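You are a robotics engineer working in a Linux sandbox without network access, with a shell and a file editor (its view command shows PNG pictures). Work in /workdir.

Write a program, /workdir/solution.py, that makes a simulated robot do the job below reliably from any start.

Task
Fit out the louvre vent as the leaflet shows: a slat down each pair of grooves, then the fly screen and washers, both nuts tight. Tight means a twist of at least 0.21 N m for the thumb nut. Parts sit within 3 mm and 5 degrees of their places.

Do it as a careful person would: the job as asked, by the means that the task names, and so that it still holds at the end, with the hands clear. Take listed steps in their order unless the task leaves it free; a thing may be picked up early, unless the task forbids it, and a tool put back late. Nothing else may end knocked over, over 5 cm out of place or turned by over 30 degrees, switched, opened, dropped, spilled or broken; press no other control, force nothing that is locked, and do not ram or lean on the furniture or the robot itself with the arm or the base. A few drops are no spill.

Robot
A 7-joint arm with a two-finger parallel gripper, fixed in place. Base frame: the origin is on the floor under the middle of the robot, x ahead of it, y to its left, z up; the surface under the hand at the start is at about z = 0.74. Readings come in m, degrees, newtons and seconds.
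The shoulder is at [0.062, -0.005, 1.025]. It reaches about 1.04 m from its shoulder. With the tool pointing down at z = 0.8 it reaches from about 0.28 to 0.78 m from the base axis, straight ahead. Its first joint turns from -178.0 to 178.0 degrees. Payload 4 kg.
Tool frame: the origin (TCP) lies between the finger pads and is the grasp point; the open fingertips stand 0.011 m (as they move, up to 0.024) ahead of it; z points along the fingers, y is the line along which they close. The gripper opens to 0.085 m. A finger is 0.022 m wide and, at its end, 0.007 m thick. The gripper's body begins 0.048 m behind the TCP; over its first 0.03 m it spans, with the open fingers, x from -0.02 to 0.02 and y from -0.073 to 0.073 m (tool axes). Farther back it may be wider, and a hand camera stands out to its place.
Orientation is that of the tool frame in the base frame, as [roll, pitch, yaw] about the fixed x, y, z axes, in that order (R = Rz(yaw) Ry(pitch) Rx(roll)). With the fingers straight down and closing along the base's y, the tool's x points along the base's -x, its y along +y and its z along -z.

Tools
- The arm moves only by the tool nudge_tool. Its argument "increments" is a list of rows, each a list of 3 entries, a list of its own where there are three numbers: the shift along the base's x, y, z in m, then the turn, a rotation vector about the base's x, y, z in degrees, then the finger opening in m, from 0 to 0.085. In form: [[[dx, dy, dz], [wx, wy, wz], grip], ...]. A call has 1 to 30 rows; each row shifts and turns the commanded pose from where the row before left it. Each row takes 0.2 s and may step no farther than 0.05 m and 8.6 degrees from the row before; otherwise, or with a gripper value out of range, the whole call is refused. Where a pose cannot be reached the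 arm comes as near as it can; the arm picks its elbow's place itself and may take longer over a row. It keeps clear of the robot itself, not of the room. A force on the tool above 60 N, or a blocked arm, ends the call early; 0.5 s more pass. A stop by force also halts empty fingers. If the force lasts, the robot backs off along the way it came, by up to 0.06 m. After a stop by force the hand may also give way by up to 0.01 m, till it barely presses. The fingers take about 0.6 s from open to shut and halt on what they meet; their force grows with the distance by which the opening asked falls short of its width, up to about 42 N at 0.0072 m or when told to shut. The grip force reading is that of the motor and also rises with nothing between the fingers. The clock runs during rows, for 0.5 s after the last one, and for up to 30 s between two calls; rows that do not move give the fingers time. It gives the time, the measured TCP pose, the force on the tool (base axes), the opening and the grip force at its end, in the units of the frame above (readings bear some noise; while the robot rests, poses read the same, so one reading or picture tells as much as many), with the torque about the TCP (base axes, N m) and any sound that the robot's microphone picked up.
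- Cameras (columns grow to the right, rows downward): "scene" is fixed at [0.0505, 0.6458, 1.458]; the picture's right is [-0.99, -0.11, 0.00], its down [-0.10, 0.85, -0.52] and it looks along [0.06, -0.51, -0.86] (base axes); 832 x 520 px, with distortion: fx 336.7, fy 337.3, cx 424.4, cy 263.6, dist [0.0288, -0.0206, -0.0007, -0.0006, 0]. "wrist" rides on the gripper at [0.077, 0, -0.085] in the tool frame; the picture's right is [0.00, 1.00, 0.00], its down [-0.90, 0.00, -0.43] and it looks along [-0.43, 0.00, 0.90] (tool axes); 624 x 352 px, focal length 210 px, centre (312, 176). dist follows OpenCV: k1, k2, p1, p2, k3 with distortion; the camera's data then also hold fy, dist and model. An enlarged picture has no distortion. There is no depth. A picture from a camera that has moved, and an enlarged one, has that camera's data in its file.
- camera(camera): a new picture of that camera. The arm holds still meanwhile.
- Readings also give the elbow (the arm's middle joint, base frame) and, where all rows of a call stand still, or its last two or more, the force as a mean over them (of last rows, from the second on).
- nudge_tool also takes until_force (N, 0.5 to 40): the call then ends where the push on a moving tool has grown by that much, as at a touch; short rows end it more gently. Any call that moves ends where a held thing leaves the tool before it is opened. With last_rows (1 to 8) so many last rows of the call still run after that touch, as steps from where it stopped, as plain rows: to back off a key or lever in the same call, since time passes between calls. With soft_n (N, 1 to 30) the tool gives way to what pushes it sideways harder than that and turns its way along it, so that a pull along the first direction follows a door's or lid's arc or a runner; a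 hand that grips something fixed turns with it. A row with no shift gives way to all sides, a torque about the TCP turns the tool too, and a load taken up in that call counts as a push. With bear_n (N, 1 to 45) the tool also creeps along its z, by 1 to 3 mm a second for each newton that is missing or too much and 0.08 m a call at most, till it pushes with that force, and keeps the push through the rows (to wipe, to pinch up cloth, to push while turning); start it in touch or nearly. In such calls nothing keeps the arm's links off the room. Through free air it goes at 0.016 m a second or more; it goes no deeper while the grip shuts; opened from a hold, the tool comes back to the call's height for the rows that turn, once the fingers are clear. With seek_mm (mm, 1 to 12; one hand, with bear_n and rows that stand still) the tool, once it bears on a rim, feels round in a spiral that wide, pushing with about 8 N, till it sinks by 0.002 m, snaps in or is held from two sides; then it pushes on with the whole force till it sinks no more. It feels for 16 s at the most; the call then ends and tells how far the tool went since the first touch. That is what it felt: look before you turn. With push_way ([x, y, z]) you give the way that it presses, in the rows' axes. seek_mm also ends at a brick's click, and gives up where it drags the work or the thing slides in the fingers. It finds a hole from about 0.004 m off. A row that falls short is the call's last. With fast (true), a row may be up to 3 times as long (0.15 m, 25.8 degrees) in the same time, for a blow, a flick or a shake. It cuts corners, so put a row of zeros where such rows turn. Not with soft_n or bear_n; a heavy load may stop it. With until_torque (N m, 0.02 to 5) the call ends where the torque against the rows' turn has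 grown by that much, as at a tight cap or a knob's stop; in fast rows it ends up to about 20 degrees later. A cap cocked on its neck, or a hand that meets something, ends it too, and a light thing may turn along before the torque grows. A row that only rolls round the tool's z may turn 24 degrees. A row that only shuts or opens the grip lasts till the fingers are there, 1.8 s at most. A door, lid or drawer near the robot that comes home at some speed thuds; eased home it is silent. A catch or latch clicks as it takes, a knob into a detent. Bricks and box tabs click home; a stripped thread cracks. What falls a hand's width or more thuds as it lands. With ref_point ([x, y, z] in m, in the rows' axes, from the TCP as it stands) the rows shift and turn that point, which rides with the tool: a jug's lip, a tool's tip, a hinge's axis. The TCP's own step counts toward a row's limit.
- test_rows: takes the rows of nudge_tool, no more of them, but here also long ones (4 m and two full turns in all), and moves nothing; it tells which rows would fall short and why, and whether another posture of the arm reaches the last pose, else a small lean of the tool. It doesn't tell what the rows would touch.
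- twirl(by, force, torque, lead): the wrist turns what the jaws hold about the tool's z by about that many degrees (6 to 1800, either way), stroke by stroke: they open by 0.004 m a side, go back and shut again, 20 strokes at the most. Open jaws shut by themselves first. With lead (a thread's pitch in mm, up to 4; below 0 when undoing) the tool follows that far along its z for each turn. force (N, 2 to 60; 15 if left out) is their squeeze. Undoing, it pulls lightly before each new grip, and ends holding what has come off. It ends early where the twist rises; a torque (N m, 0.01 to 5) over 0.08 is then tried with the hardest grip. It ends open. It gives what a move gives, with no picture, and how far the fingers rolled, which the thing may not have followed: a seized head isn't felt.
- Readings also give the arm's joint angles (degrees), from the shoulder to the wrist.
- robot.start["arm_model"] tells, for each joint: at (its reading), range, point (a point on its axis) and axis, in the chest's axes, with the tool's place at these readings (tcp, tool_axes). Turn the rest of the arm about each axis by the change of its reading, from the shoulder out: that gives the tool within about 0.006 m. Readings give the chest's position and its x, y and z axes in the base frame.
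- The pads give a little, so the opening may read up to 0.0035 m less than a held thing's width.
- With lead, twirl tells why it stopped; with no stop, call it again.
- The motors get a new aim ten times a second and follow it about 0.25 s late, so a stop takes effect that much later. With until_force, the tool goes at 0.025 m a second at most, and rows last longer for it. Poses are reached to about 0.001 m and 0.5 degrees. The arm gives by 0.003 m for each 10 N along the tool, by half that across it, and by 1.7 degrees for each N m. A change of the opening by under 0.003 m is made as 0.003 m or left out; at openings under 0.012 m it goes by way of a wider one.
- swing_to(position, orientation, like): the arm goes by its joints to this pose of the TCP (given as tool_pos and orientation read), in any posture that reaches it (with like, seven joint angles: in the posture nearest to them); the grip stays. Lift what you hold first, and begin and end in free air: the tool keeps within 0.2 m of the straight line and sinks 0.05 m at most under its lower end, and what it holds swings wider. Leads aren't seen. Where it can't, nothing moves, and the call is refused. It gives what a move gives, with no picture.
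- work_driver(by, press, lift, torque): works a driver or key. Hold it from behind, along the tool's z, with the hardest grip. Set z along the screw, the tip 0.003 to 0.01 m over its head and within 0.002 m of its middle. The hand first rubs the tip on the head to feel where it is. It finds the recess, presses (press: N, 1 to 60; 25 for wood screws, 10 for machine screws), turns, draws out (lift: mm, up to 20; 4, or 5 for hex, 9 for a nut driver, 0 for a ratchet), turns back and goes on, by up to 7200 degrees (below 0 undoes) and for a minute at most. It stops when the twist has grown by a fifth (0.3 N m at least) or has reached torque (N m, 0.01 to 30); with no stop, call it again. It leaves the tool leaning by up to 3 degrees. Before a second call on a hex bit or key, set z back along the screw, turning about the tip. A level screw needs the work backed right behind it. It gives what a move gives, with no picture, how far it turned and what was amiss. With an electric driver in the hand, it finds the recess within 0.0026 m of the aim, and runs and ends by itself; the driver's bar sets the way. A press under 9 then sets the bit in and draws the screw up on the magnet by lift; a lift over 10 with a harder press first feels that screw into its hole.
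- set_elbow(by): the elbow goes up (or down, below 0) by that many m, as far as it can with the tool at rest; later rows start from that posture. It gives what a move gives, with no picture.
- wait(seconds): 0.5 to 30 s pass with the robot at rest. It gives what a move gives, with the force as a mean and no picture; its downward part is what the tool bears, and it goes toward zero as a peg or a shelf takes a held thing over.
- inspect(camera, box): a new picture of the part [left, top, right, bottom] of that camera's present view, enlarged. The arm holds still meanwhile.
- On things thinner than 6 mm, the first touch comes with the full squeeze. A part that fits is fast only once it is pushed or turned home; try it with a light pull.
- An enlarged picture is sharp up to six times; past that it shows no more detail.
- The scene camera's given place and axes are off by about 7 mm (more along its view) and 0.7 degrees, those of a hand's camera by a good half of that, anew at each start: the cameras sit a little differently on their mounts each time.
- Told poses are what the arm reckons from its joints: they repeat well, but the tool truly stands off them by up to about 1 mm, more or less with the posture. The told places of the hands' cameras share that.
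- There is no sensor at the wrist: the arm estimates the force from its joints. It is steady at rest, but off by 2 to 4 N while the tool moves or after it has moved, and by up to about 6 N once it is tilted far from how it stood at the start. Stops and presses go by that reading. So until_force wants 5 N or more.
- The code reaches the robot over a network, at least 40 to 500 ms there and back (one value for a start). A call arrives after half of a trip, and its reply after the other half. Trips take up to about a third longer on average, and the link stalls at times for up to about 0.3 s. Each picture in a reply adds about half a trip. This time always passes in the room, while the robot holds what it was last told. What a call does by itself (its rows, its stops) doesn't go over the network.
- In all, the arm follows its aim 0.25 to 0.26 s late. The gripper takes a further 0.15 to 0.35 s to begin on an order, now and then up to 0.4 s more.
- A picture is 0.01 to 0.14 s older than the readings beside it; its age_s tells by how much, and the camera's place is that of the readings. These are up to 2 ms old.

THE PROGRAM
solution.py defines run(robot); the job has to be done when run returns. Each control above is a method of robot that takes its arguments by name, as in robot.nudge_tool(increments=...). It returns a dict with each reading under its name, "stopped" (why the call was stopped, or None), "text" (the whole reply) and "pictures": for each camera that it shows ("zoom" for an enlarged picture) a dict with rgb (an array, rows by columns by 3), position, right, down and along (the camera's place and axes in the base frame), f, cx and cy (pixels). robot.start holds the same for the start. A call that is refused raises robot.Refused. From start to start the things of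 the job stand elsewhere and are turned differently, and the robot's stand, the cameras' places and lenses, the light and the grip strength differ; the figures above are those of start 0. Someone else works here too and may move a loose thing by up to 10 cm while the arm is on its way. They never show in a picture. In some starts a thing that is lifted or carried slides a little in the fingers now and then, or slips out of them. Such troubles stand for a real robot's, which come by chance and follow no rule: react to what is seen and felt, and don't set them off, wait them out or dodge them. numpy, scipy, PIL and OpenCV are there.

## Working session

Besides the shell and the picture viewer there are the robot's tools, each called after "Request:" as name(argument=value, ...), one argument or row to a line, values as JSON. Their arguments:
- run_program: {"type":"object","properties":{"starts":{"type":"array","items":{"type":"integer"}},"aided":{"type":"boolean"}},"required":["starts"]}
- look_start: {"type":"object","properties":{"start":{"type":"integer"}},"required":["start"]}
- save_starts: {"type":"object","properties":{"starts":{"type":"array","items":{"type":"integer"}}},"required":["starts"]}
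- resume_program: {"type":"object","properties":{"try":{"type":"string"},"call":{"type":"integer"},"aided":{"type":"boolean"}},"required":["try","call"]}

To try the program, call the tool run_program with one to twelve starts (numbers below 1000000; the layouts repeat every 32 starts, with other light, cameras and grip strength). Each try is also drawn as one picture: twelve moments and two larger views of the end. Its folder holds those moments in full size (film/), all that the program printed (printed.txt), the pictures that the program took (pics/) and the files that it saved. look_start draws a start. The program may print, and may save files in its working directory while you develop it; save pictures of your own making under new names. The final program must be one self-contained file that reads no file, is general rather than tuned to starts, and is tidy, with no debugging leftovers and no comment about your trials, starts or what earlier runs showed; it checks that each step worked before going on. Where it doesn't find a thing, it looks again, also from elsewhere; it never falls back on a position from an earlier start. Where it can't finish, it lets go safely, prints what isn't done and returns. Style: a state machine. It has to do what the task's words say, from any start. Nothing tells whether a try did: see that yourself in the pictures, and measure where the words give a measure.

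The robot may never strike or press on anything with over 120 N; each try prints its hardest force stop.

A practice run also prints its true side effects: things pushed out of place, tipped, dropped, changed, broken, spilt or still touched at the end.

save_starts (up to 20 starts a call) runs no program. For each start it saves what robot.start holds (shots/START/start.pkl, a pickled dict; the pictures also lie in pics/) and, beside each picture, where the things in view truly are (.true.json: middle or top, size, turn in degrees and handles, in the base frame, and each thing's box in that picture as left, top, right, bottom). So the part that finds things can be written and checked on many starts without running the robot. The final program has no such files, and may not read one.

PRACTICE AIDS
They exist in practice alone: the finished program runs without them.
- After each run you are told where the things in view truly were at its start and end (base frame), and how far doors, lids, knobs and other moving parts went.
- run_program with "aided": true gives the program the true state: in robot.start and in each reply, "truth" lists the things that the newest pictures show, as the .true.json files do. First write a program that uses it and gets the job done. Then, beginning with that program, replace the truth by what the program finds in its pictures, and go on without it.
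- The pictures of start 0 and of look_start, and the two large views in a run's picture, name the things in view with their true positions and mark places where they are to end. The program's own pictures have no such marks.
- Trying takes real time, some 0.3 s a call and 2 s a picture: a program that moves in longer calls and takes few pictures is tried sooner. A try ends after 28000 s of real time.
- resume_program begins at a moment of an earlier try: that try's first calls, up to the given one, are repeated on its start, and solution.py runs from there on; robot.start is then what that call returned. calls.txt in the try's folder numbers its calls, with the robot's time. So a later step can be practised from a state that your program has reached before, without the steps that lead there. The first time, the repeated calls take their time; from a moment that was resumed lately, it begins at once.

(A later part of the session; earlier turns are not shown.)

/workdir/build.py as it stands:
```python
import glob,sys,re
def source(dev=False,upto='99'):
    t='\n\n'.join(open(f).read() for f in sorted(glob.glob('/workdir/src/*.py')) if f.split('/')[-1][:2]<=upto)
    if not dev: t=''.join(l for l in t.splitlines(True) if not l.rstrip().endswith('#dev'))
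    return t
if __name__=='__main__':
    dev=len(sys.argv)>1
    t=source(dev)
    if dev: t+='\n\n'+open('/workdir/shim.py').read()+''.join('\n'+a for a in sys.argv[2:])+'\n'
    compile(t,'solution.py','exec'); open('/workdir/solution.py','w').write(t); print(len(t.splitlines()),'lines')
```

```bash
cd /workdir; cat src/00_head.py src/50_plan.py
```

```text
"""Fit out the louvre vent: six slats, the fly screen, two washers and two thumb nuts.

A state machine does the job. Things are found and measured with the wrist camera, by
fitting their known outlines to the pictures. The vent's own axes are u (toward its TOP
mark), v (to the left of that) and up, from the middle of its top face.
"""

import itertools
from types import SimpleNamespace

import cv2
import numpy as np
from scipy.optimize import differential_evolution
from scipy.spatial.transform import Rotation

# ---------------------------------------------------------------- the kit (m, degrees)

TABLE_Z = 0.74

VENT_OUTER = (0.150, 0.130)
VENT_INNER = (0.115, 0.095)
VENT_HEIGHT = 0.055
SLATS = 6
GROOVE_U = -0.1025 + 0.034 * np.arange(SLATS)  # where each groove crosses the top face
GROOVE_TILT = 35.0
GROOVE_END = 0.103
STUD_V = (0.114, -0.114)
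STUD_HEIGHT = 0.030

SLAT_HALF = 0.102
SLAT_THICK = 0.006
SLAT_WIDE = 0.054
SLAT_RACKED = 0.062                            # its upper edge over the table, in the rack

RACK_HALF = (0.085, 0.135)
RACK_FLOOR = 0.008
RAIL_SPAN = (0.062, 0.080)
RAIL_HEIGHT = 0.026

SCREEN_HALF = 0.125
SCREEN_THICK = 0.008
HANDLE_HALF = (0.030, 0.007)
HANDLE_HEIGHT = 0.022

LEAFLET_HALF = 0.21
LEAFLET_LENGTH = 0.30
LEAFLET_LEAN = 28.0
# ---------------------------------------------------------------- choosing grips

SLAT_OPENING = 0.022
SLAT_RELEASE = 0.013
SLAT_SPAN = 0.066                              # the opening for a grip across its width
SLAT_BITES = (0.030, 0.022, 0.016)             # how far the pads reach over a slat's edge
SLAT_LIFT = 0.08
SLAT_END = np.array([SLAT_HALF - 0.008, 0, 0])
SLAT_STAND = 0.1325                            # u of the middle of the flats at the vent's ends
SLAT_PRESS = 16
SLAT_LAID = 0.113                              # u of the middle of a fallen slat that is laid on the vent
SLAT_STIRRED = 0.0004                          # a held slat whose end shows this far off has moved
SLAT_SLIDE = 0.005                             # a slat that has slid farther is gripped anew
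SLAT_SEATED = 0.0575                           # its lower edge down the groove, when home


def in_groove(vent, groove, side, depth, along=0.0):
    """A slat with its x toward `side` of v and its lower edge `depth` down a pair of grooves."""
    mouth = Pose([GROOVE_U[groove], 0, 0], turn("y", -GROOVE_TILT) @ turn("z", 90 * side))
    return vent * mouth * Pose([along, 0, SLAT_WIDE - depth])


def way_into_groove(vent, groove, side):
    """A slat clear over the studs, then just over the mouths, then well down the grooves."""
    over = in_groove(vent, groove, side, -0.012)
    return over.shifted(0.035 * UP), over, in_groove(vent, groove, side, 0.03)


def standing(vent, u, side):
    """A slat that stands almost upright on the vent's face."""
    return vent * Pose([u, 0, 0.0005], turn("y", -10) @ turn("z", 90 * side)) * Pose(SLAT_WIDE * UP)


def slat_grip(lean, offset, bite):
    """The tool's pose in a slat's axes. Leaning along the slat takes the wrist off the robot's body."""
    axes = hand_axes(0, lean)
    return Pose([-offset, 0, fingertip(0) * -axes[2, 2] + 0.011 * abs(axes[2, 0]) - bite], axes)


def release_depth(bench, entering, grip, *ignored):
    """How deep the hand can take a slat from the mouths of its grooves, or 0 if that is not deep enough."""
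    points = bench.points(*ignored)
    return next((depth for depth in np.arange(0.036, 0.019, -0.002) if bench.clearance(
        entering * Pose(-depth * UP) * grip, hand_boxes(SLAT_RELEASE), points) > 0.002), 0)


def canted(cant, bite):
    """Jaws that meet a slat `cant` degrees askew turn it as they shut. Gives where it will be in them,
    in its present axes, and the opening that takes it in."""
    gap = (SLAT_THICK + bite * np.sin(np.radians(abs(cant)))) / np.cos(np.radians(cant))
    side = np.array([0, np.sign(cant) / 2, 0])
    return Pose(SLAT_THICK * side, turn("x", cant)) * Pose(-gap * side), max(SLAT_OPENING, gap + 0.01)


def ways_round(slat):
    """The poses that stand for the same slat, with neither long edge that points down as the upper one."""
    poses = (slat * Pose(-SLAT_WIDE / 2 * UP, turn("xz", angles)) * Pose(SLAT_WIDE / 2 * UP)
             for angles in itertools.product((0, 180), repeat=2))
    return [pose for pose in poses if pose.R[2, 2] > -0.2]


def face_take(arm, slat, grip, bite, points):
    """The least canted way to get the jaws over a slat's upper edge: (cant, posture, slack), or None."""
    tilt = np.degrees(np.arccos(np.clip(slat.R[2, 2], -1, 1)))
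    righting = [cant * -np.sign(slat.R[2, 1]) for cant in range(20, 61, 5) if cant < tilt]
    for cant in [0, 4, -4, 8, -8, 12, -12] + righting:
        seat, opening = canted(cant, bite)
        way = [slat * seat * Pose(back * UP) * grip for back in (0, 0.015, 0.03, 0.06)]
        q, slack = arm.kin.posture(way[0], way[-1], way[0].shifted(SLAT_LIFT * UP))
        if slack > 8 and all(arm.bench.clearance(tool, hand_boxes(opening), points) > 0.002 for tool in way):
            return cant, q, slack
    return None


def plan_slat(arm, vent, groove, slats):
    """Which of some slats goes into a groove and how it is held by its faces, or None."""
    best, plan, points = -np.inf, None, arm.bench.points()
    for lean, offset, bite in itertools.product(range(20, 61, 5), (0.0, 0.02, 0.04, 0.06), SLAT_BITES):
        if offset > 0.002 * (lean - 20):       # the slat's far end has to stay in the picture
            continue
        grip = slat_grip(lean, offset, bite)
        for side in (1, -1):
            put, put_slack = arm.kin.posture(*(pose * grip for pose in way_into_groove(vent, groove, side)))
            depth = put_slack > 4 and release_depth(arm.bench, in_groove(vent, groove, side, 0), grip, *slats)
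            base = min(put_slack, 16) + 1500 * min(depth, 0.026) + 700 * bite - 60 * offset - 0.1 * lean
            for name in slats if depth and base + 16 > best else ():
                for slat in ways_round(slats[name]):
                    take = face_take(arm, slat, grip, bite, points)
                    if take:
                        cant, q, slack = take
                        merit = base + min(slack, 16) - 8 * abs(cant) ** 0.5 - 0.02 * np.abs(put - q).sum()
                        if merit > best:
                            seat, opening = canted(cant, bite)
                            best, plan = merit, SimpleNamespace(name=name, slat=slat, seat=seat, opening=opening,
                                                                grip=grip, groove=groove, side=side)
                            plan.dev = (lean, offset, bite, cant, depth, slack, np.abs(put - q).max())  #dev
    return plan


def laid_out(vent, heading):
    """The upper face of a slat that lies across the far end of the vent, with room under its near edge."""
    return vent * Pose.flat(SLAT_LAID, 0, SLAT_THICK, heading)


def plan_edge_grip(arm, vent, slats):
    """How one of some slats that lie more or less flat is held across its width, or None."""
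    kin, bench = arm.kin, arm.bench
    best, plan = -np.inf, None
    for name, slat in slats.items():
        points = bench.points(name)
        face = max((slat * Pose.flat(0, 0, 0, yaw) * SLAT_FACE for yaw in (0, 180)), key=lambda face: face.R[2, 2])
        if face.R[2, 2] < 0.75:
            continue
        if face.p[2] < bench.table + SLAT_THICK + 0.003:
            face = Pose.flat(*face.p[:2], bench.table + SLAT_THICK, face.yaw)
        for flip, lean, bite, offset in itertools.product((0, 180), (0, 12, 25), (0.011, 0.008, 0.0052),
                                                          np.arange(-0.1, 0.101, 0.005)):
            merit = 2000 * bite - 0.5 * lean - 200 * abs(offset)
            axes = hand_axes(0, lean)
            grip = Pose([offset, 0, fingertip(SLAT_WIDE) * -axes[2, 2] + 0.011 * abs(axes[2, 0]) - bite], axes)
            start = face * Pose.flat(0, 0, 0, flip)
            way = [start * Pose(back * UP) * grip for back in (0, 0.02, 0.06)]
            if (merit + 16 > best and bench.clearance(way[0], hand_boxes(SLAT_WIDE), points) > 0.0005
                    and all(bench.clearance(tool, hand_boxes(SLAT_SPAN), points) > 0.0025 for tool in way)):
                q, slack = kin.posture(*way, way[0].shifted(SLAT_LIFT * UP))
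                for heading in (90, -90) if slack > 8 else ():
                    laid = laid_out(vent, heading) * grip
                    put, put_slack = kin.posture(laid.shifted(0.06 * UP), laid)
                    total = merit + min(slack, put_slack, 16) - 0.02 * np.abs(put - q).sum()
                    if put_slack > 6 and total > best:
                        best, plan = total, SimpleNamespace(name=name, face=start, grip=grip, heading=heading)
                        plan.dev = (lean, bite, offset, slack, put_slack)  #dev
    return plan


def ring_grip(kind, lean):
    """The tool's pose in a ring's axes, with the pads' lowest corner just over the ring's underside."""
    axes = hand_axes(0, lean)
    corner = axes @ [-0.011 * np.sign(lean), 0, fingertip(2 * kind.radius)]
    inset = -np.sign(lean) * max(0.005, 0.011 - 0.0004 * abs(lean))
    return Pose([inset, 0, 0.002 - kind.height] - corner, axes)


def on_stud(vent, stud, height, heading=0.0):
    return Pose.flat(*vent.out([0, STUD_V[stud], height]), heading)


def plan_ring(arm, vent, kind, name, ring, stud):
    """The ring's pose with a side toward each pad, the tool's pose in its axes, and its heading on the stud."""
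    kin, bench = arm.kin, arm.bench
    hand, points = hand_boxes(kind.opening), bench.points(name)
    for lean in (0, 8, -8, 16, 24, -16, 32):
        grip, takes, puts = ring_grip(kind, lean), [], []
        for turned in np.arange(0, 360, max(kind.pitch, 15)):
            pose = ring * Pose.flat(0, 0, 0, turned)
            way = [(pose * grip).shifted(rise * UP) for rise in (0.09, 0.04, 0.02, 0)]
            slack = kin.posture(*way)[1]
            room = min(bench.clearance(tool, hand, points, table=False) for tool in way) if slack > 6 else 0
            if room > 0.005:
                takes.append((min(slack, 25) + 1500 * min(room, 0.025) - 0.03 * abs(wrap(pose.yaw - kin.azimuth(ring.p))), pose))
        for heading in vent.yaw + np.array([-90, 90]) * np.sign(STUD_V[stud]):
            if kin.posture(*(on_stud(vent, stud, h, heading) * grip for h in (0.09, kind.rest)))[1] > 8:
                puts.append(heading)
        if takes and puts:
            return max(takes, key=lambda take: take[0])[1], grip, puts[0]
    raise Setback(f"the hand has no room round the {kind.name}")


def plan_righting(arm, vent, kind, name, ring):
    """The tool's poses that take a toppled ring across its width, and that set it down beside the vent,
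    nearly a quarter turn closer to right side up."""
    middle, tip = ring.out(-kind.head / 2 * UP), fingertip(2 * kind.radius)
    depth = min(0.009, middle[2] - ring.out(kind.body)[:, 2].min() - 0.002)     # of the pads' lowest corner
    hand, points = hand_boxes(kind.opening), arm.bench.points(name)

    def slack(tool, room):
        way = tool.shifted(0.06 * UP), tool
        return arm.kin.posture(*way)[1] if all(arm.bench.clearance(pose, hand, points, False) > room for pose in way) else 0

    if ring.R[2, 2] < -0.7:
        swings, ways = (80,), list(itertools.product(ring.yaw + np.arange(0, 360, kind.pitch), (1, -1)))
    else:
        swings, ways = (70, 55, 40), [(bearing(ring.R[:, 2]), 1), (bearing(-ring.R[:, 2]), -1)]
    for swing, lean, (heading, sense) in itertools.product(swings, range(-20, 61, 10), ways):
        axes, last = hand_axes(heading, lean), lean + sense * swing
        inset = depth / np.abs(axes[2]).sum()
        grip = Pose([np.sign(lean) * (0.011 - inset), 0, inset - tip])
        take = Pose(middle, axes) * grip
        if -20 <= last <= 60 and slack(take, 0.002) > 8:
            sunk = -np.min(grip.out([[-0.011, 0, tip], [0.011, 0, tip]]) @ hand_axes(0, last)[2])
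            spots = vent.out([[u, v, max(kind.radius, sunk) + 0.003 - VENT_HEIGHT]
                              for u in (-0.04, 0.03, 0.1) for v in (-0.25, -0.32)])
            put = max((Pose(spot, hand_axes(arm.kin.azimuth(spot) + turned, last)) * grip
                       for spot in spots for turned in (0, 45, -45, 90, -90)), key=lambda put: slack(put, 0.02))
            if slack(put, 0.02) > 8:
                return take, put
    raise Setback(f"the hand has no room to right the {kind.name}")
```

```bash
cd /workdir; cat src/40_move.py src/35_slats.py; cat lg.py
```

```text
# ---------------------------------------------------------------- moving and looking

class Setback(Exception):
    """A step did not go as planned."""


class Arm:
    """The robot's controls, and its latest readings."""

    def __init__(self, robot):
        self.robot = robot
        self.kin = Kinematics(robot.start)
        self.bench = Bench(self.kin.shoulder)
        self.seat = CAMERA                     # where the pictures tell the camera to be, in the tool's axes
        self.mount = np.zeros(6)               # how far it truly sits from there
        self.load = None                       # the held thing: its pose in the tool's axes, and its box
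        self.sightings = []                    # the tool's reading and the camera's told pose, for each picture
        self.bias = np.zeros(6)                # from the readings to what the pictures tell
        self.read(robot.start)
        self.grip = min(self.gap, 0.085)
        self.wide = self.view(robot.start["pictures"]["wrist"])

    def read(self, reply):
        self.reading = Pose(reply["tool_pos"], turn("xyz", reply["orientation"]))
        self.pose = Pose(self.reading.p + self.bias[:3], from_rotvec(self.bias[3:]) @ self.reading.R)
        self.joints = np.array(reply["joint angles"])
        self.gap = reply["finger_gap"]
        self.force = np.array(reply["contact_force"])
        self.stopped = reply["stopped"]
        if self.load and (self.gap < self.grip + 0.0005 or "left the tool" in (self.stopped or "")):
            self.load = None
            raise Setback("the part slipped out of the fingers")
        return not self.stopped

    # -- short straight moves; each tells whether it ran to its end

    def step(self, shift, spin=(0, 0, 0), stride=0.012, **options):
        count = int(max(1, np.ceil(np.linalg.norm(shift) / stride), np.ceil(np.linalg.norm(spin) / 5)))
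        row = [(np.array(shift) / count).tolist(), (np.array(spin) / count).tolist(), float(self.grip)]
        return all(self.read(self.robot.nudge_tool(increments=[row] * min(30, count - done), **options))
                   for done in range(0, count, 30))

    def move(self, goal, share=1.0, **options):
        shift, spin = goal.p - self.pose.p, rotvec(goal.R @ self.pose.R.T)
        return self.step(share * shift, share * spin, **options) and self.is_at(goal)

    def is_at(self, goal):
        return np.linalg.norm(goal.p - self.pose.p) < 0.005 and np.linalg.norm(rotvec(goal.R @ self.pose.R.T)) < 3

    def settle(self, goal, within=0.0003, point=(0, 0, 0)):
        """Works off what friction leaves of a move, until a point of the tool is where it should be."""
        for _ in range(6):
            if (np.linalg.norm(goal.out(point) - self.pose.out(point)) < within
                    and np.linalg.norm(rotvec(goal.R @ self.pose.R.T)) < within * 800):
                break
            if not self.move(goal, 0.6):
                return False
        return True

    def bear_down(self, force):
        """Presses down on what is under the tool, and goes on pressing."""
        rows = [[[0, 0, 0], [0, 0, 0], float(self.grip)]] * 15
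        return self.read(self.robot.nudge_tool(increments=rows, bear_n=force, push_way=[0, 0, -1]))

    def jaws(self, opening):
        self.grip = opening
        self.step((0, 0, 0))
        if abs(self.gap - opening) > 0.0015:
            self.read(self.robot.wait(seconds=0.5))

    def release(self, opening):
        self.load = None
        self.jaws(opening)

    @property
    def held(self):
        """Where the held thing is."""
        return self.pose * self.load[0]

    def hold(self, pose, box=None):
        """Notes where the held thing is found to be."""
        self.load = (self.pose.inverse() * pose, self.load[1] if box is None else box)

    def carrying(self, pose):
        """The tool's pose that puts the held thing at a pose."""
        return pose * self.load[0].inverse()

    # -- long moves

    def clearance(self, pose, points):
        """Room round the hand and its load at a pose."""
        room = self.bench.clearance(pose, hand_boxes(self.gap), points)
        if self.load:
            room = min(room, self.bench.clearance(pose * self.load[0], self.load[1][None], points))
        return room

    def detours(self, goal):
        """Rows of poses toward a goal: straight, then ever higher, and nearer to or farther from the robot."""
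        first, last = (Rotation.from_matrix(pose.R * [1, -1, -1]).as_euler("ZXY", degrees=True)
                       for pose in (self.pose, goal))
        change = wrap(last - first)
        for lift, out in [(0, 0), (0.03, 0), (0.03, 0.04), (0.07, 0), (0.07, 0.06), (0.07, -0.06), (0.13, 0),
                          (0.13, 0.09), (0.13, -0.1), (0.2, 0), (0.2, -0.15), (0.3, -0.1)]:
            for swept in (change + [full, 0, 0] for full in (0, -360, 360) if abs(change[0] + full) < 420):
                shares = np.linspace(0, 1, 4 + int(np.abs(swept).max() / 25 + np.linalg.norm(goal.p - self.pose.p) / 0.2))
                if lift:
                    shares = np.r_[0, np.linspace(0.03, 0.97, len(shares)), 1]
                poses = []
                for share in shares[1:-1]:
                    p = self.pose.p + share * (goal.p - self.pose.p) + lift * UP
                    poses.append(Pose(p + out * np.sin(np.pi * share) * along_bearing(self.kin.azimuth(p)),
                                      turn("ZXY", first + share * swept) * [1, -1, -1]))
                yield [self.pose, *poses, goal]

    def smoothest(self, poses, beyond):
        """The postures through a row of poses that turn the joints least and end well, with their cost."""
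        ways, costs = [[self.joints]], np.zeros(1)
        for pose in poses:
            q, slack = self.kin.choices(pose, *(beyond if pose is poses[-1] else ()))
            jump = np.abs(q[:, None] - [way[-1] for way in ways])
            total = np.where(jump.max(2) < 60, costs + 0.02 * jump.sum(2), np.inf)
            ways = [ways[i] + [posture] for i, posture in zip(total.argmin(1), q)]
            costs = np.where(slack > 2, total.min(1) + 0.3 * np.maximum(8 - slack, 0), np.inf)
        costs -= self.kin.merit(np.minimum(slack, 12) if self.load else slack)      # no long way round with a load
        return costs.min(), ways[costs.argmin()]

    def direct_ways(self, goal, *beyond):
        """Rows of poses and their postures that keep the hand more or less as it is, the smoothest first."""
        ways = [(*self.smoothest(poses[1:], beyond), poses) for poses in self.detours(goal)]
        return [(poses, way) for cost, way, poses in sorted(ways, key=lambda way: way[0]) if np.isfinite(cost)]

    def winding_ways(self, goal, *beyond):
        """Rows in which each joint turns evenly while the arm rears up, for a wrist that has to turn over."""
        last, slack = self.kin.posture(goal, *beyond)
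        shares = np.linspace(0, 1, 6 + int(np.abs(last - self.joints).max() / 30))
        for rear in (10, 20, 30, 45) if slack > 2 else ():
            way = self.joints + np.outer(shares, last - self.joints)
            way[1:-1, [1, 3]] -= rear * np.array([1, 0.5])
            yield [*map(self.kin.tool, way[:-1]), goal], way

    def route(self, goal, ways):
        """The stops along the first of some ways on which the hand and its load have room, or None."""
        points = self.bench.points()
        rooms = [self.clearance(pose, points) for pose in (self.pose, goal)]

        def is_clear(a, b):
            return np.abs(b - a).max() < 60 and all(
                self.clearance(self.kin.tool(q), points)
                > min(0.025, *(room - 0.004 + 0.0004 * np.abs(q - end).max() for end, room in zip((way[0], way[-1]), rooms)))
                for q in np.linspace(a, b, 3 + int(np.abs(b - a).max() / 3))[1:])

        for poses, way in ways:
            if all(map(is_clear, way, way[1:])):
                stops = [0]
                for i in range(1, len(way) - 1):
                    if not is_clear(way[stops[-1]], way[i + 1]):
                        stops.append(i)
                return [(poses[i], way[i]) for i in stops[1:] + [-1]]
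        return None

    def travel(self, goal, *beyond):
        """Goes through free air to a pose, in a posture that also suits the poses beyond it."""
        route = self.route(goal, itertools.chain(self.direct_ways(goal, *beyond), self.winding_ways(goal, *beyond)))
        if not route:
            raise Setback("no clear way to the next place")
        self.follow(route)

    def follow(self, route):
        for pose, q in route:
            self.swing(pose, q)
        note("travel", pose.p, "q", np.round(q).astype(int), "legs", len(route), "off", int(abs(self.joints - q).max()))  #dev

    def swing(self, goal, posture):
        angles = Rotation.from_matrix(goal.R).as_euler("xyz", degrees=True)
        try:
            arrived = self.read(self.robot.swing_to(position=goal.p.tolist(), orientation=angles.tolist(),
                                                    like=posture.tolist()))
        except self.robot.Refused:
            note("swing refused", self.joints, posture)  #dev
            arrived = self.move(goal, stride=0.025)
        if not (arrived and self.is_at(goal)):
            raise Setback("a move was cut short")

    # -- pictures

    def view_from(self, point, distance, heading, tilt=0.0):
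        """The tool's pose from which a point shows above the fingers, `tilt` degrees off straight down."""
        axes = hand_axes(heading, CAMERA_LEAN + tilt - 14)
        return Pose(point - distance * hand_axes(heading, tilt)[:, 2] - axes @ CAMERA.p, axes)

    def can_stand(self, pose):
        return self.kin.posture(pose)[1] > 8 and self.clearance(pose, self.bench.points()) > 0.03

    def try_look(self, pose):
        route = self.can_stand(pose) and self.route(pose, self.direct_ways(pose))
        if not route:
            return None
        self.follow(route)
        return self.look()

    def look_at(self, point, distance, *headings):
        """Goes to where the camera looks down on a point as nearly as it can, and takes a picture."""
        outward = self.kin.azimuth(point)
        for tilt, heading in itertools.product((0, 10, -10, 20, -20, 30), (*headings, outward)):
            view = self.try_look(self.view_from(point, distance, heading, tilt))
            if view:
                return view
        raise Setback("no place to look from")

    def look_round(self, point, distance):
        """Pictures of a point from the left, from the right, from this side and from as far over as may be."""
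        views, outward = [], self.kin.azimuth(point)
        for choices in ([(-75, 25), (-55, 28), (-35, 32)], [(0, -12), (0, 0), (0, 10), (0, 18)],
                        [(0, 32), (0, 22), (0, -25)], [(75, 25), (55, 28), (35, 32)]):
            tries = (self.try_look(self.view_from(point, distance, outward + turned, tilt)) for turned, tilt in choices)
            views += itertools.islice(filter(None, tries), 1)
        return views or [self.look_at(point, distance)]

    def view(self, picture, blur=0.7):
        """Takes in a picture. All places are reckoned as the pictures tell them, the tool's too."""
        view = View(picture, self.mount, self.gap, blur, self.seat)
        self.pose = view.tool
        self.sightings.append((self.reading, view.told))
        pairs = [(reading * self.seat, told) for reading, told in self.sightings]
        self.bias = np.median([np.r_[told.p - read.p, rotvec(told.R @ read.R.T)] for read, told in pairs], 0)
        note("view", view=view)  #dev
        return view

    def find_seat(self):
        """Of the gap between readings and pictures, the part that turns with the hand is the camera's seat."""
        axes = np.vstack([np.c_[reading.R, np.eye(3, 2)] for reading, _ in self.sightings])
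        gaps = np.concatenate([told.p - reading.out(CAMERA.p) for reading, told in self.sightings])
        self.seat = CAMERA.shifted(np.linalg.lstsq(axes, gaps, rcond=None)[0][:3])
        note("seat", (self.seat.p - CAMERA.p) * 1e3)  #dev

    def look(self, blur=0.7):
        return self.view(self.robot.camera(camera="wrist")["pictures"]["wrist"], blur)

    def zoom(self, point, times=6.0):
        """An enlarged picture round a point."""
        half = self.wide.size / times / 2
        middle = np.clip(self.wide.project(point, (self.pose * self.seat).adjusted(self.mount)), half, self.wide.size - half)
        box = np.round([*(middle - half), *(middle + half)]).astype(int).tolist()
        return self.view(self.robot.inspect(camera="wrist", box=box)["pictures"]["zoom"])
# ---------------------------------------------------------------- finding slats

def racked_slats(views, middle):
    """The slats that stand upright in the rack, whose upper edges are at the height of `middle`."""
    slats = []
    for _, pose in search(views, SLAT, middle, 0.2, np.arange(-90, 90, 1.5), 0.002, count=40):
        if all(abs(slat.into(pose.p)[1]) > 0.02 for slat in slats):
            fit = Fit(views, SLAT_ASLANT, pose, (10, 10, 3, 0, 2, 4), 2.5)
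            ends = fit.pose.out([[SLAT_HALF, 0, 0], [-SLAT_HALF, 0, 0]])
            if fit.support > 0.75 and fit.doubt[0] < 2 and abs(ends[:, 2] - middle[2]).max() < 0.0025:
                slat = Pose.flat(*fit.pose.p[:2], middle[2], fit.pose.yaw)
                if RedPatches(views).shares(slat, SLAT_BOX * [1, 1, 0.5])[1] < 0.2:
                    slats.append(slat)
                    note('racked', fit.pose.p, ends[:, 2], fit.support, fit.doubt[:6])  #dev
    return slats


class RedPatches:
    """The red in some views that no known slat accounts for. A pixel counts up to 1 if it is such red,
    down to -1 if it is not red, and 0 if it tells nothing."""

    def __init__(self, views, known=(), vent=None):
        self.views, self.maps = views, []
        for view in views:
            red = redness(view.rgb)
            votes = np.clip((red - np.median(red) - 0.19) / 0.08, -1, 1) * view.free
            for points in known:
                np.minimum(votes, 0, out=votes, where=cv2.dilate(view.silhouette(points), np.ones((3, 3))) > 0)
            if vent:                           # it may hide part of a slat
                np.maximum(votes, -0.3, out=votes, where=view.silhouette(vent.out(corners(VENT_BOX))) > 0)
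            self.maps.append(votes)

    def densest(self, centre, reach):
        """Where most of the red is, at the height of `centre`, and about how many slats' worth."""
        plane = plan_grid(centre, centre[2], reach, 0.005)
        seen = sum(view.colours(plane)[1] for view in self.views)
        red = sum(sample(np.maximum(votes, 0), view.project(plane)) * view.colours(plane)[1]
                  for view, votes in zip(self.views, self.maps))
        near = cv2.GaussianBlur(np.float32((red / np.maximum(seen, 1)) ** 2), (0, 0), 12)
        return plane.reshape(-1, 3)[near.argmax()], near.max() / 0.3

    def shares(self, slat, box=SLAT_BOX):
        """How much of a slat's silhouettes is such red, and how much is not red at all."""
        votes = np.concatenate([votes[view.silhouette(slat.out(corners(box))) > 0]
                                for view, votes in zip(self.views, self.maps)] + [[0]])
        return np.mean(votes > 0.5), np.mean(votes < -0.5)

    def stray_slat(self, near, table):
        """A slat in any pose near a place, whose silhouettes cover most of the red; or None."""

        def pose(x):
            return Pose(x[:3], turn("ZYX", x[3:])) * Pose(SLAT_WIDE / 2 * UP)

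        def cost(x):
            points = pose(x).out(SLAT_CORNERS)
            masks = [view.silhouette(points) for view in self.views]
            return (1e6 * max(0.0, table - points[:, 2].min())
                    - sum(cv2.mean(votes, mask)[0] * cv2.countNonZero(mask) for votes, mask in zip(self.maps, masks)))

        bounds = [(near[0] - 0.08, near[0] + 0.08), (near[1] - 0.08, near[1] + 0.08), (table, table + 0.09),
                  (-120, 120), (-40, 40), (-120, 120)]
        best = min((differential_evolution(cost, bounds, popsize=8, maxiter=80, tol=0.002, recombination=0.9,
                                           seed=seed, polish=False) for seed in range(4)), key=lambda found: found.fun)
        red, other = self.shares(pose(best.x))
        note("stray", best.x, best.fun, red, other)  #dev
        return pose(best.x) if red > 0.15 and other < 0.15 else None
import sys,re
for tag in sys.argv[1].split(','):
    a=int(sys.argv[2]) if len(sys.argv)>2 else 0; b=int(sys.argv[3]) if len(sys.argv)>3 else 1e9
    print('==',tag); out=[]
    for l in open(f'/workdir/runs/{tag}/log.txt'):
        m=re.match(r'(\d+) (\d+)s +(.*)',l)
        if not m: print(l.rstrip()); continue
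        n=int(m[1]); s=m[3]
        if not a<=n<=b or re.match(r'fit|travel|groove shade|racked|STATE (choose_step|step_done)|mount|ring (nut|washer)',s): continue
        s=re.sub(r'stop: (\w+) stopped in row (\d+): the force on the tool changed.*',r'[stop r\2]',s)
        s=re.sub(r'(\d+\.\d\d)\d+(?=[\] )]|$)',lambda m:m[0] if m[0].startswith('0.') and re.search('at|stray|scoop|plan',s[:8]) else m[1],s)
        out.append(('\n%d %ss '%(n,m[2])+s[6:]) if s.startswith('STATE') else s[:110])
    print(' | '.join(out))
```

```bash
cd /workdir; python build.py dev; df -h . | tail -1; du -sh runs
```

```text
2004 lines
/dev/vda        252G  9.1G   73G  12% /
7.5G	runs
```

Request:
run_program(
  starts=[33,43,40,37,39,32],
  aided=true,
)

```text
start 33: the program ran to its end; ended at 1455 s after 624 calls; force stops 0; side effects: none; picture: runs/024_start33/film.png
truly, at the start (base frame, m): louvre slat middle [0.428, 0.331, 0.775], turned -89.0 degrees; louvre slat middle [0.474, 0.331, 0.775], turned -89.0 degrees; louvre slat middle [0.52, 0.332, 0.775], turned -89.0 degrees; louvre slat middle [0.566, 0.333, 0.775], turned -89.0 degrees; louvre slat middle [0.612, 0.334, 0.775], turned -89.0 degrees; louvre slat middle [0.658, 0.335, 0.775], turned -89.0 degrees; fly screen middle [0.472, -0.271, 0.755], turned -174.0 degrees; rubber washer middle [0.723, 0.014, 0.744], turned -65.0 degrees; rubber washer middle [0.723, -0.098, 0.744], turned -22.0 degrees; thumb nut middle [0.646, -0.287, 0.748], turned 137.0 degrees; thumb nut middle [0.721, -0.038, 0.748], turned 56.0 degrees; slat rack middle [0.543, 0.333, 0.753], turned -89.0 degrees
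truly, at the end (base frame, m): louvre slat middle [0.415, 0.049, 0.77], turned 90.0 degrees; louvre slat middle [0.449, 0.05, 0.77], turned 90.0 degrees; louvre slat middle [0.483, 0.049, 0.77], turned 90.0 degrees; louvre slat middle [0.517, 0.05, 0.77], turned 90.0 degrees; louvre slat middle [0.551, 0.05, 0.77], turned 90.0 degrees; louvre slat middle [0.585, 0.05, 0.77], turned 90.0 degrees; fly screen middle [0.5, 0.05, 0.81], turned -90.0 degrees; rubber washer middle [0.499, -0.063, 0.807], turned -22.0 degrees; rubber washer middle [0.499, 0.164, 0.807], turned -67.0 degrees; thumb nut middle [0.5, -0.064, 0.819], turned -138.0 degrees; thumb nut middle [0.5, 0.164, 0.819], turned -67.0 degrees; louvre frame middle [0.5, 0.05, 0.782], turned -90.0 degrees; slat rack middle [0.543, 0.332, 0.753], turned -89.0 degrees
setback: the part slipped out of the fingers
setback: the nut is not where it was
done: six slats, the fly screen and both washers are in place, and both nuts are tight

start 43: the program ran to its end; ended at 1270 s after 572 calls; force stops 0; side effects: none; picture: runs/024_start43/film.png
truly, at the start (base frame, m): louvre slat middle [0.298, 0.435, 0.775], turned -86.0 degrees; louvre slat middle [0.344, 0.438, 0.775], turned -86.0 degrees; louvre slat middle [0.39, 0.441, 0.775], turned -86.0 degrees; louvre slat middle [0.436, 0.444, 0.775], turned -86.0 degrees; louvre slat middle [0.482, 0.447, 0.775], turned -86.0 degrees; louvre slat middle [0.528, 0.451, 0.775], turned -86.0 degrees; fly screen middle [0.388, -0.168, 0.755], turned 0.0 degrees; rubber washer middle [0.553, -0.162, 0.744], turned 157.0 degrees; rubber washer middle [0.603, -0.16, 0.744], turned -158.0 degrees; thumb nut middle [0.597, -0.264, 0.748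], turned 44.0 degrees; thumb nut middle [0.636, -0.044, 0.748], turned -4.0 degrees; louvre frame middle [0.45, 0.15, 0.782], turned -90.0 degrees
truly, at the end (base frame, m): louvre slat middle [0.365, 0.151, 0.77], turned 90.0 degrees; louvre slat middle [0.399, 0.149, 0.77], turned 90.0 degrees; louvre slat middle [0.433, 0.15, 0.77], turned 90.0 degrees; louvre slat middle [0.467, 0.149, 0.77], turned 90.0 degrees; louvre slat middle [0.501, 0.15, 0.77], turned 90.0 degrees; louvre slat middle [0.535, 0.149, 0.77], turned 90.0 degrees; fly screen middle [0.449, 0.15, 0.81], turned -90.0 degrees; rubber washer middle [0.449, 0.037, 0.807], turned -54.0 degrees; thumb nut middle [0.45, 0.036, 0.819], turned 144.0 degrees; thumb nut middle [0.45, 0.264, 0.819], turned -97.0 degrees; louvre frame middle [0.45, 0.15, 0.782], turned -90.0 degrees; slat rack middle [0.413, 0.443, 0.753], turned -86.0 degrees
done: six slats, the fly screen and both washers are in place, and both nuts are tight

start 40: the program ran to its end; ended at 1265 s after 556 calls; force stops 0; side effects: none; picture: runs/024_start40/film.png
truly, at the start (base frame, m): louvre slat middle [0.313, 0.475, 0.775], turned -69.0 degrees; louvre slat middle [0.356, 0.492, 0.775], turned -69.0 degrees; louvre slat middle [0.399, 0.508, 0.775], turned -69.0 degrees; louvre slat middle [0.442, 0.525, 0.775], turned -69.0 degrees; louvre slat middle [0.485, 0.541, 0.775], turned -69.0 degrees; louvre slat middle [0.528, 0.557, 0.775], turned -69.0 degrees; fly screen middle [0.405, -0.176, 0.755], turned 79.0 degrees; rubber washer middle [0.597, -0.119, 0.744], turned 24.0 degrees; rubber washer middle [0.642, 0.24, 0.744], turned -123.0 degrees; thumb nut middle [0.759, -0.108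, 0.748], turned -158.0 degrees; thumb nut middle [0.637, 0.018, 0.748], turned -146.0 degrees; louvre frame middle [0.45, 0.2, 0.782], turned -90.0 degrees
truly, at the end (base frame, m): louvre slat middle [0.365, 0.199, 0.77], turned 90.0 degrees; louvre slat middle [0.399, 0.2, 0.77], turned 90.0 degrees; louvre slat middle [0.433, 0.201, 0.77], turned 90.0 degrees; louvre slat middle [0.467, 0.201, 0.77], turned 90.0 degrees; louvre slat middle [0.501, 0.199, 0.77], turned 90.0 degrees; louvre slat middle [0.535, 0.2, 0.77], turned 90.0 degrees; fly screen middle [0.451, 0.201, 0.81], turned 90.0 degrees; rubber washer middle [0.45, 0.086, 0.807], turned 125.0 degrees; thumb nut middle [0.45, 0.086, 0.819], turned -93.0 degrees; thumb nut middle [0.45, 0.314, 0.819], turned 108.0 degrees; louvre frame middle [0.45, 0.2, 0.782], turned -90.0 degrees; slat rack middle [0.421, 0.516, 0.753], turned -69.0 degrees
done: six slats, the fly screen and both washers are in place, and both nuts are tight

start 37: the program ran to its end; ended at 1347 s after 627 calls; force stops 0; side effects: none; picture: runs/024_start37/film.png
truly, at the start (base frame, m): louvre slat middle [0.431, 0.443, 0.775], turned -96.0 degrees; louvre slat middle [0.477, 0.438, 0.775], turned -96.0 degrees; louvre slat middle [0.523, 0.434, 0.775], turned -96.0 degrees; louvre slat middle [0.569, 0.429, 0.775], turned -96.0 degrees; louvre slat middle [0.614, 0.424, 0.775], turned -96.0 degrees; louvre slat middle [0.66, 0.42, 0.775], turned -96.0 degrees; fly screen middle [0.498, -0.176, 0.755], turned -88.0 degrees; rubber washer middle [0.704, -0.083, 0.744], turned 50.0 degrees; rubber washer middle [0.693, -0.028, 0.744], turned 174.0 degrees; thumb nut middle [0.752,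 0.109, 0.748], turned 11.0 degrees; thumb nut middle [0.698, -0.14, 0.748], turned 6.0 degrees
truly, at the end (base frame, m): louvre slat middle [0.533, 0.151, 0.77], turned 90.0 degrees; louvre slat middle [0.465, 0.15, 0.77], turned 90.0 degrees; louvre slat middle [0.499, 0.15, 0.77], turned 90.0 degrees; louvre slat middle [0.567, 0.15, 0.77], turned 90.0 degrees; louvre slat middle [0.601, 0.15, 0.77], turned 90.0 degrees; louvre slat middle [0.635, 0.15, 0.77], turned 90.0 degrees; fly screen middle [0.55, 0.15, 0.81], turned -90.0 degrees; rubber washer middle [0.55, 0.037, 0.807], turned -23.0 degrees; thumb nut middle [0.55, 0.036, 0.819], turned -95.0 degrees; thumb nut middle [0.55, 0.264, 0.819], turned -96.0 degrees; louvre frame middle [0.55, 0.15, 0.782], turned -90.0 degrees; slat rack middle [0.545, 0.431, 0.753], turned -96.0 degrees; leaflet middle [0.898, 0.091, 0.873], turned -86.0 degrees
setback: the part slipped out of the fingers
setback: the washer is not where it was
done: six slats, the fly screen and both washers are in place, and both nuts are tight

start 39: the program ran to its end; ended at 1469 s after 667 calls; force stops 0; side effects: none; picture: runs/024_start39/film.png
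truly, at the start (base frame, m): louvre slat middle [0.336, 0.282, 0.775], turned -71.0 degrees; louvre slat middle [0.38, 0.297, 0.775], turned -71.0 degrees; louvre slat middle [0.423, 0.312, 0.775], turned -71.0 degrees; louvre slat middle [0.467, 0.327, 0.775], turned -71.0 degrees; louvre slat middle [0.51, 0.342, 0.775], turned -71.0 degrees; louvre slat middle [0.554, 0.357, 0.775], turned -71.0 degrees; fly screen middle [0.432, -0.326, 0.755], turned -107.0 degrees; rubber washer middle [0.635, -0.305, 0.744], turned 15.0 degrees; rubber washer middle [0.724, -0.394, 0.744], turned 130.0 degrees; thumb nut middle [0.627, -0.165, 0.748], turned -103.0 degrees; thumb nut middle [0.625, -0.234, 0.748], turned 22.0 degrees
truly, at the end (base frame, m): louvre slat middle [0.501, 0.001, 0.77], turned 90.0 degrees; louvre slat middle [0.467, 0.0, 0.77], turned 90.0 degrees; louvre slat middle [0.433, 0.0, 0.77], turned 90.0 degrees; louvre slat middle [0.535, 0.001, 0.77], turned 90.0 degrees; louvre slat middle [0.365, 0.0, 0.77], turned 90.0 degrees; louvre slat middle [0.399, 0.001, 0.77], turned 90.0 degrees; fly screen middle [0.45, -0.001, 0.81], turned -90.0 degrees; rubber washer middle [0.45, -0.113, 0.807], turned 135.0 degrees; thumb nut middle [0.45, -0.114, 0.819], turned 176.0 degrees; thumb nut middle [0.45, 0.114, 0.819], turned -35.0 degrees; louvre frame middle [0.45, 0.0, 0.782], turned -90.0 degrees; slat rack middle [0.445, 0.32, 0.753], turned -71.0 degrees; leaflet middle [0.779, 0.026, 0.873], turned -92.0 degrees
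done: six slats, the fly screen and both washers are in place, and both nuts are tight

start 32: the program ran to its end; ended at 1284 s after 601 calls; force stops 0; side effects: none; picture: runs/024_start32/film.png
truly, at the start (base frame, m): louvre slat middle [0.312, 0.433, 0.775], turned -93.0 degrees; louvre slat middle [0.358, 0.43, 0.775], turned -93.0 degrees; louvre slat middle [0.404, 0.428, 0.775], turned -93.0 degrees; louvre slat middle [0.45, 0.426, 0.775], turned -93.0 degrees; louvre slat middle [0.496, 0.423, 0.775], turned -93.0 degrees; louvre slat middle [0.542, 0.421, 0.775], turned -93.0 degrees; fly screen middle [0.444, -0.16, 0.755], turned -94.0 degrees; rubber washer middle [0.668, -0.256, 0.744], turned 113.0 degrees; rubber washer middle [0.636, 0.091, 0.744], turned 62.0 degrees; thumb nut middle [0.684, -0.162, 0.748], turned -6.0 degrees; thumb nut middle [0.663, -0.037, 0.748], turned -91.0 degrees
truly, at the end (base frame, m): louvre slat middle [0.365, 0.15, 0.77], turned 90.0 degrees; louvre slat middle [0.399, 0.15, 0.77], turned 90.0 degrees; louvre slat middle [0.433, 0.151, 0.77], turned 90.0 degrees; louvre slat middle [0.467, 0.151, 0.77], turned 90.0 degrees; louvre slat middle [0.501, 0.151, 0.77], turned 90.0 degrees; louvre slat middle [0.535, 0.15, 0.77], turned 90.0 degrees; fly screen middle [0.45, 0.15, 0.81], turned -90.0 degrees; rubber washer middle [0.45, 0.036, 0.807], turned -125.0 degrees; thumb nut middle [0.45, 0.264, 0.819], turned -96.0 degrees; thumb nut middle [0.45, 0.036, 0.819], turned -8.0 degrees; louvre frame middle [0.45, 0.15, 0.782], turned -90.0 degrees; slat rack middle [0.427, 0.427, 0.753], turned -93.0 degrees; leaflet middle [0.78, 0.228, 0.873], turned -86.0 degrees
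done: six slats, the fly screen and both washers are in place, and both nuts are tight
```

```bash
cd /workdir; python lg.py 024_start33 | cut -c1-420 | head -70
```

```text
== 024_start33

0 0s survey | 
4 6s calibrate | seat [0.0120 -0.0936 0.1418] | 
28 55s find_slats | slats 6 0 | 
45 98s choose_slat | plan 0 slat loose 4 (40 0.0000 0.0160 0 0.0260 29.72 138.31) | 
45 98s take_slat | 
58 125s carry_slat | slat shift -1.52 | 
63 135s square_slat | touch [0.44 1.16 5.20] [2.90 -1.10 7.00] | press [0.00 0.93 5.04] [0.21 -0.58 -0.00] [2.60 -1.00 14.90] | squared [0.93 -0.25 5.71] [-0.02 -0.75 -0.02] | press [-0.70 1.14 -0.50] [0.50 -0.55 0.02] [1.00 0.90 15.60] | squared [0.42 -0.02 -3.91] [-0.04 -0.30 0.01] | 
77 160s carry_slat | slat shift 0.0486 | 
81 165s insert_slat | enter 0.00 0.00 at 6.17 rise 0.00 tip -0.37 [1.40 1.30 0.60] | enter 0.00 0.02 at 22.48 rise -0.02 tip 0.13 [2.00 1.90 0.40] | 
97 183s check_slat | height 0 -0.50 | 
106 206s choose_slat | plan 1 slat loose 5 (35 0.0000 0.0300 0 0.0260 35.94 132.97) | 
106 206s take_slat | 
129 246s carry_slat | slat shift 0.1833 | 
134 256s insert_slat | enter 0.00 0.00 at 6.51 rise -0.00 tip 0.11 [1.90 1.50 1.00] | enter 0.00 0.02 at 27.97 rise -0.03 tip -0.25 [3.00 1.20 1.60] | 
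150 274s check_slat | height 1 -0.53 | 
159 297s choose_slat | plan 2 slat loose 2 (30 0.0000 0.0300 0 0.0320 37.72 122.63) | 
159 297s take_slat | 
176 331s carry_slat | slat shift 0.2166 | 
181 341s insert_slat | enter 0.00 0.00 at 5.58 rise -1.82 tip -0.71 [1.60 0.10 4.30] | 
193 355s square_slat | touch [0.40 0.42 4.36] [1.50 -0.20 4.70] | press [0.19 0.17 4.10] [0.43 -0.01 -0.10] [1.30 0.10 17.20] | squared [0.92 -0.16 6.04] [0.01 -0.11 -0.00] | press [-0.05 0.28 -0.15] [0.65 -0.03 -0.25] [1.40 0.60 16.00] | squared [-0.22 -0.12 -3.30] [-0.02 -0.25 -0.02] | 
212 396s carry_slat | slat shift -0.1429 | 
216 401s insert_slat | enter 0.70 0.00 at 5.95 rise -0.01 tip 0.19 [1.50 1.20 1.80] | enter 0.70 0.02 at 28.01 rise -0.04 tip 0.19 [1.60 0.40 -0.20] | 
232 419s check_slat | height 2 -0.08 | 
236 425s choose_slat | plan 3 slat loose 1 (20 0.0000 0.0300 0 0.0360 43.79 112.34) | 
236 425s take_slat | 
252 457s carry_slat | slat shift 0.3699 | 
257 468s insert_slat | enter 0.35 0.00 at 6.01 rise -0.01 tip 0.06 [0.90 0.60 -0.60] | enter 0.35 0.03 at 36.34 rise 0.00 tip 0.35 [1.00 0.30 1.70] | 
271 484s check_slat | height 3 -0.36 | 
280 508s choose_slat | plan 4 slat loose 0 (20 0.0000 0.0300 0 0.0360 50.01 108.66) | 
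280 508s take_slat | 
298 542s carry_slat | slat shift -0.0684 | 
303 553s insert_slat | enter 0.17 0.00 at 5.44 rise 0.00 tip 0.05 [2.20 0.80 0.60] | enter 0.17 0.03 at 37.06 rise -0.02 tip 0.29 [1.70 0.40 0.20] | 
319 572s check_slat | height 4 -0.12 | 
327 594s choose_slat | plan 5 slat loose 3 (20 0.0000 0.0300 0 0.0360 43.38 128.66) | 
327 594s take_slat | stop: nudge_tool stopped in row 5: the held thing left the tool; the commanded pose is now the measured one | SETBACK the part slipped out of the fingers | DROP at [0.6589 0.3350 0.8540] lifted [0.0001 0.0003 0.0547] carry_slat | 
345 628s recover | 
347 631s find_vent | 
351 637s find_slats | slats 1 0 | 
364 671s choose_slat | plan 5 slat loose 0 (20 0.0000 0.0300 0 0.0360 43.27 128.75) | 
364 671s take_slat | 
382 702s carry_slat | slat shift 0.1691 | 
388 716s insert_slat | enter 0.04 0.00 at 5.55 rise -0.01 tip -0.07 [2.90 0.40 0.70] | enter 0.04 0.03 at 36.64 rise -0.00 tip -0.62 [1.40 0.60 0.20] | 
404 734s check_slat | height 5 0.27 | 
413 758s find_screen | screen [0.47 -0.27 0.74] [-0.00 0.00 1.00] 0.92 372 | 
416 766s take_screen | 
429 807s fit_screen | screen moved [0.09 0.16 -0.20] [-0.02 -0.16 -0.14] | enter [0.00 0.00] [0.59 -0.07 28.16] [1.40 0.70 -1.30] | down [-0.40 0.12 7.56] [1.80 -0.10 -0.30] | 
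445 827s check_screen | 
446 827s find_rings | 
455 835s take_ring | plan washer -45.00 [0.0000 0.0000 0.0180] -90.12 | gripped 0.01 | 
465 854s fit_ring | ring moved [-0.25 -0.44 -0.21] [-0.00 0.00 -0.00] 0.97 | enter [0.00 0.00] [-0.32 0.83 -7.44] [-0.30 -1.50 1.80] | down [0.11 0.03 0.16] [0.60 -0.40 1.70] | 
481 875s check_ring | ring height washer [0.26 -0.48 0.22] 0.89 | 
482 875s take_ring | plan washer 45.00 [0.0000 0.0000 0.0180] 89.90 | gripped 0.02 | 
500 907s fit_ring | ring moved [-0.40 -0.36 0.15] [0.00 0.06 0.00] 0.90 | enter [0.00 0.00] [0.13 0.02 -7.71] [-0.10 -0.90 1.70] | down [0.20 0.54 0.19] [1.30 1.20 0.90] | 
515 925s check_ring | ring height washer [0.23 0.44 -0.28] 0.86 | 
516 925s take_ring | plan nut 161.19 [0.0000 0.0000 0.0094] -90.07 | SETBACK the nut is not where it was | 
522 936s recover | 
524 940s find_vent | 
529 951s find_rings | 
536 959s take_ring | plan nut -0.2268 [0.0000 0.0000 0.0094] -90.09 | gripped 0.03 | 
546 978s fit_ring | ring moved [-0.11 -0.17 0.02] [-0.00 -0.01 -4.90] 0.97 | [stop r4] | enter [0.00 0.00] [0.47 0.27 -8.25] [0.70 -0.90 1.60] | down [0.46 0.22 -0.25] [1.70 -0.50 -0.90] | 
563 1001s check_ring | ring height nut [0.25 0.00 0.31] 1.00 | 
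564 1001s tighten_nut | twirl [0.04 -0.06 -4.44] | twirl [0.05 0.43 -2.84] | stop: twirl the twist at the wrist rose to the torque asked for | twirl [0.25 0.33 -2.44] | ring height nut [0.24 -0.09 -0.38] 1.00 | 
579 1207s take_ring | plan nut -28.24 [0.0000 0.0000 0.0094] 89.81 | gripped 0.02 | 
591 1230s fit_ring | ring moved [0.04 -0.03 -0.24] [-0.00 0.40 -0.51] 1.00 | [stop r4] | enter [0.00 0.00] [0.35 0.07 -7.76] [0.20 -0.90 0.30] | down [0.40 0.09 0.23] [-1.60 0.80 0.80] | 
603 1248s check_ring | ring height nut [0.12 0.06 0.22] 1.00 | 
604 1248s tighten_nut | twirl [-0.04 0.52 -3.06] | twirl [-0.14 -0.17 -0.65] | stop: twirl the twist at the wrist rose to the torque asked for | twirl [-0.74 0.22 0.94] | ring height nut [0.62 0.02 -0.35] 1.00 | 
619 1447s finish | END real 2071.19 cpu 96.70
```

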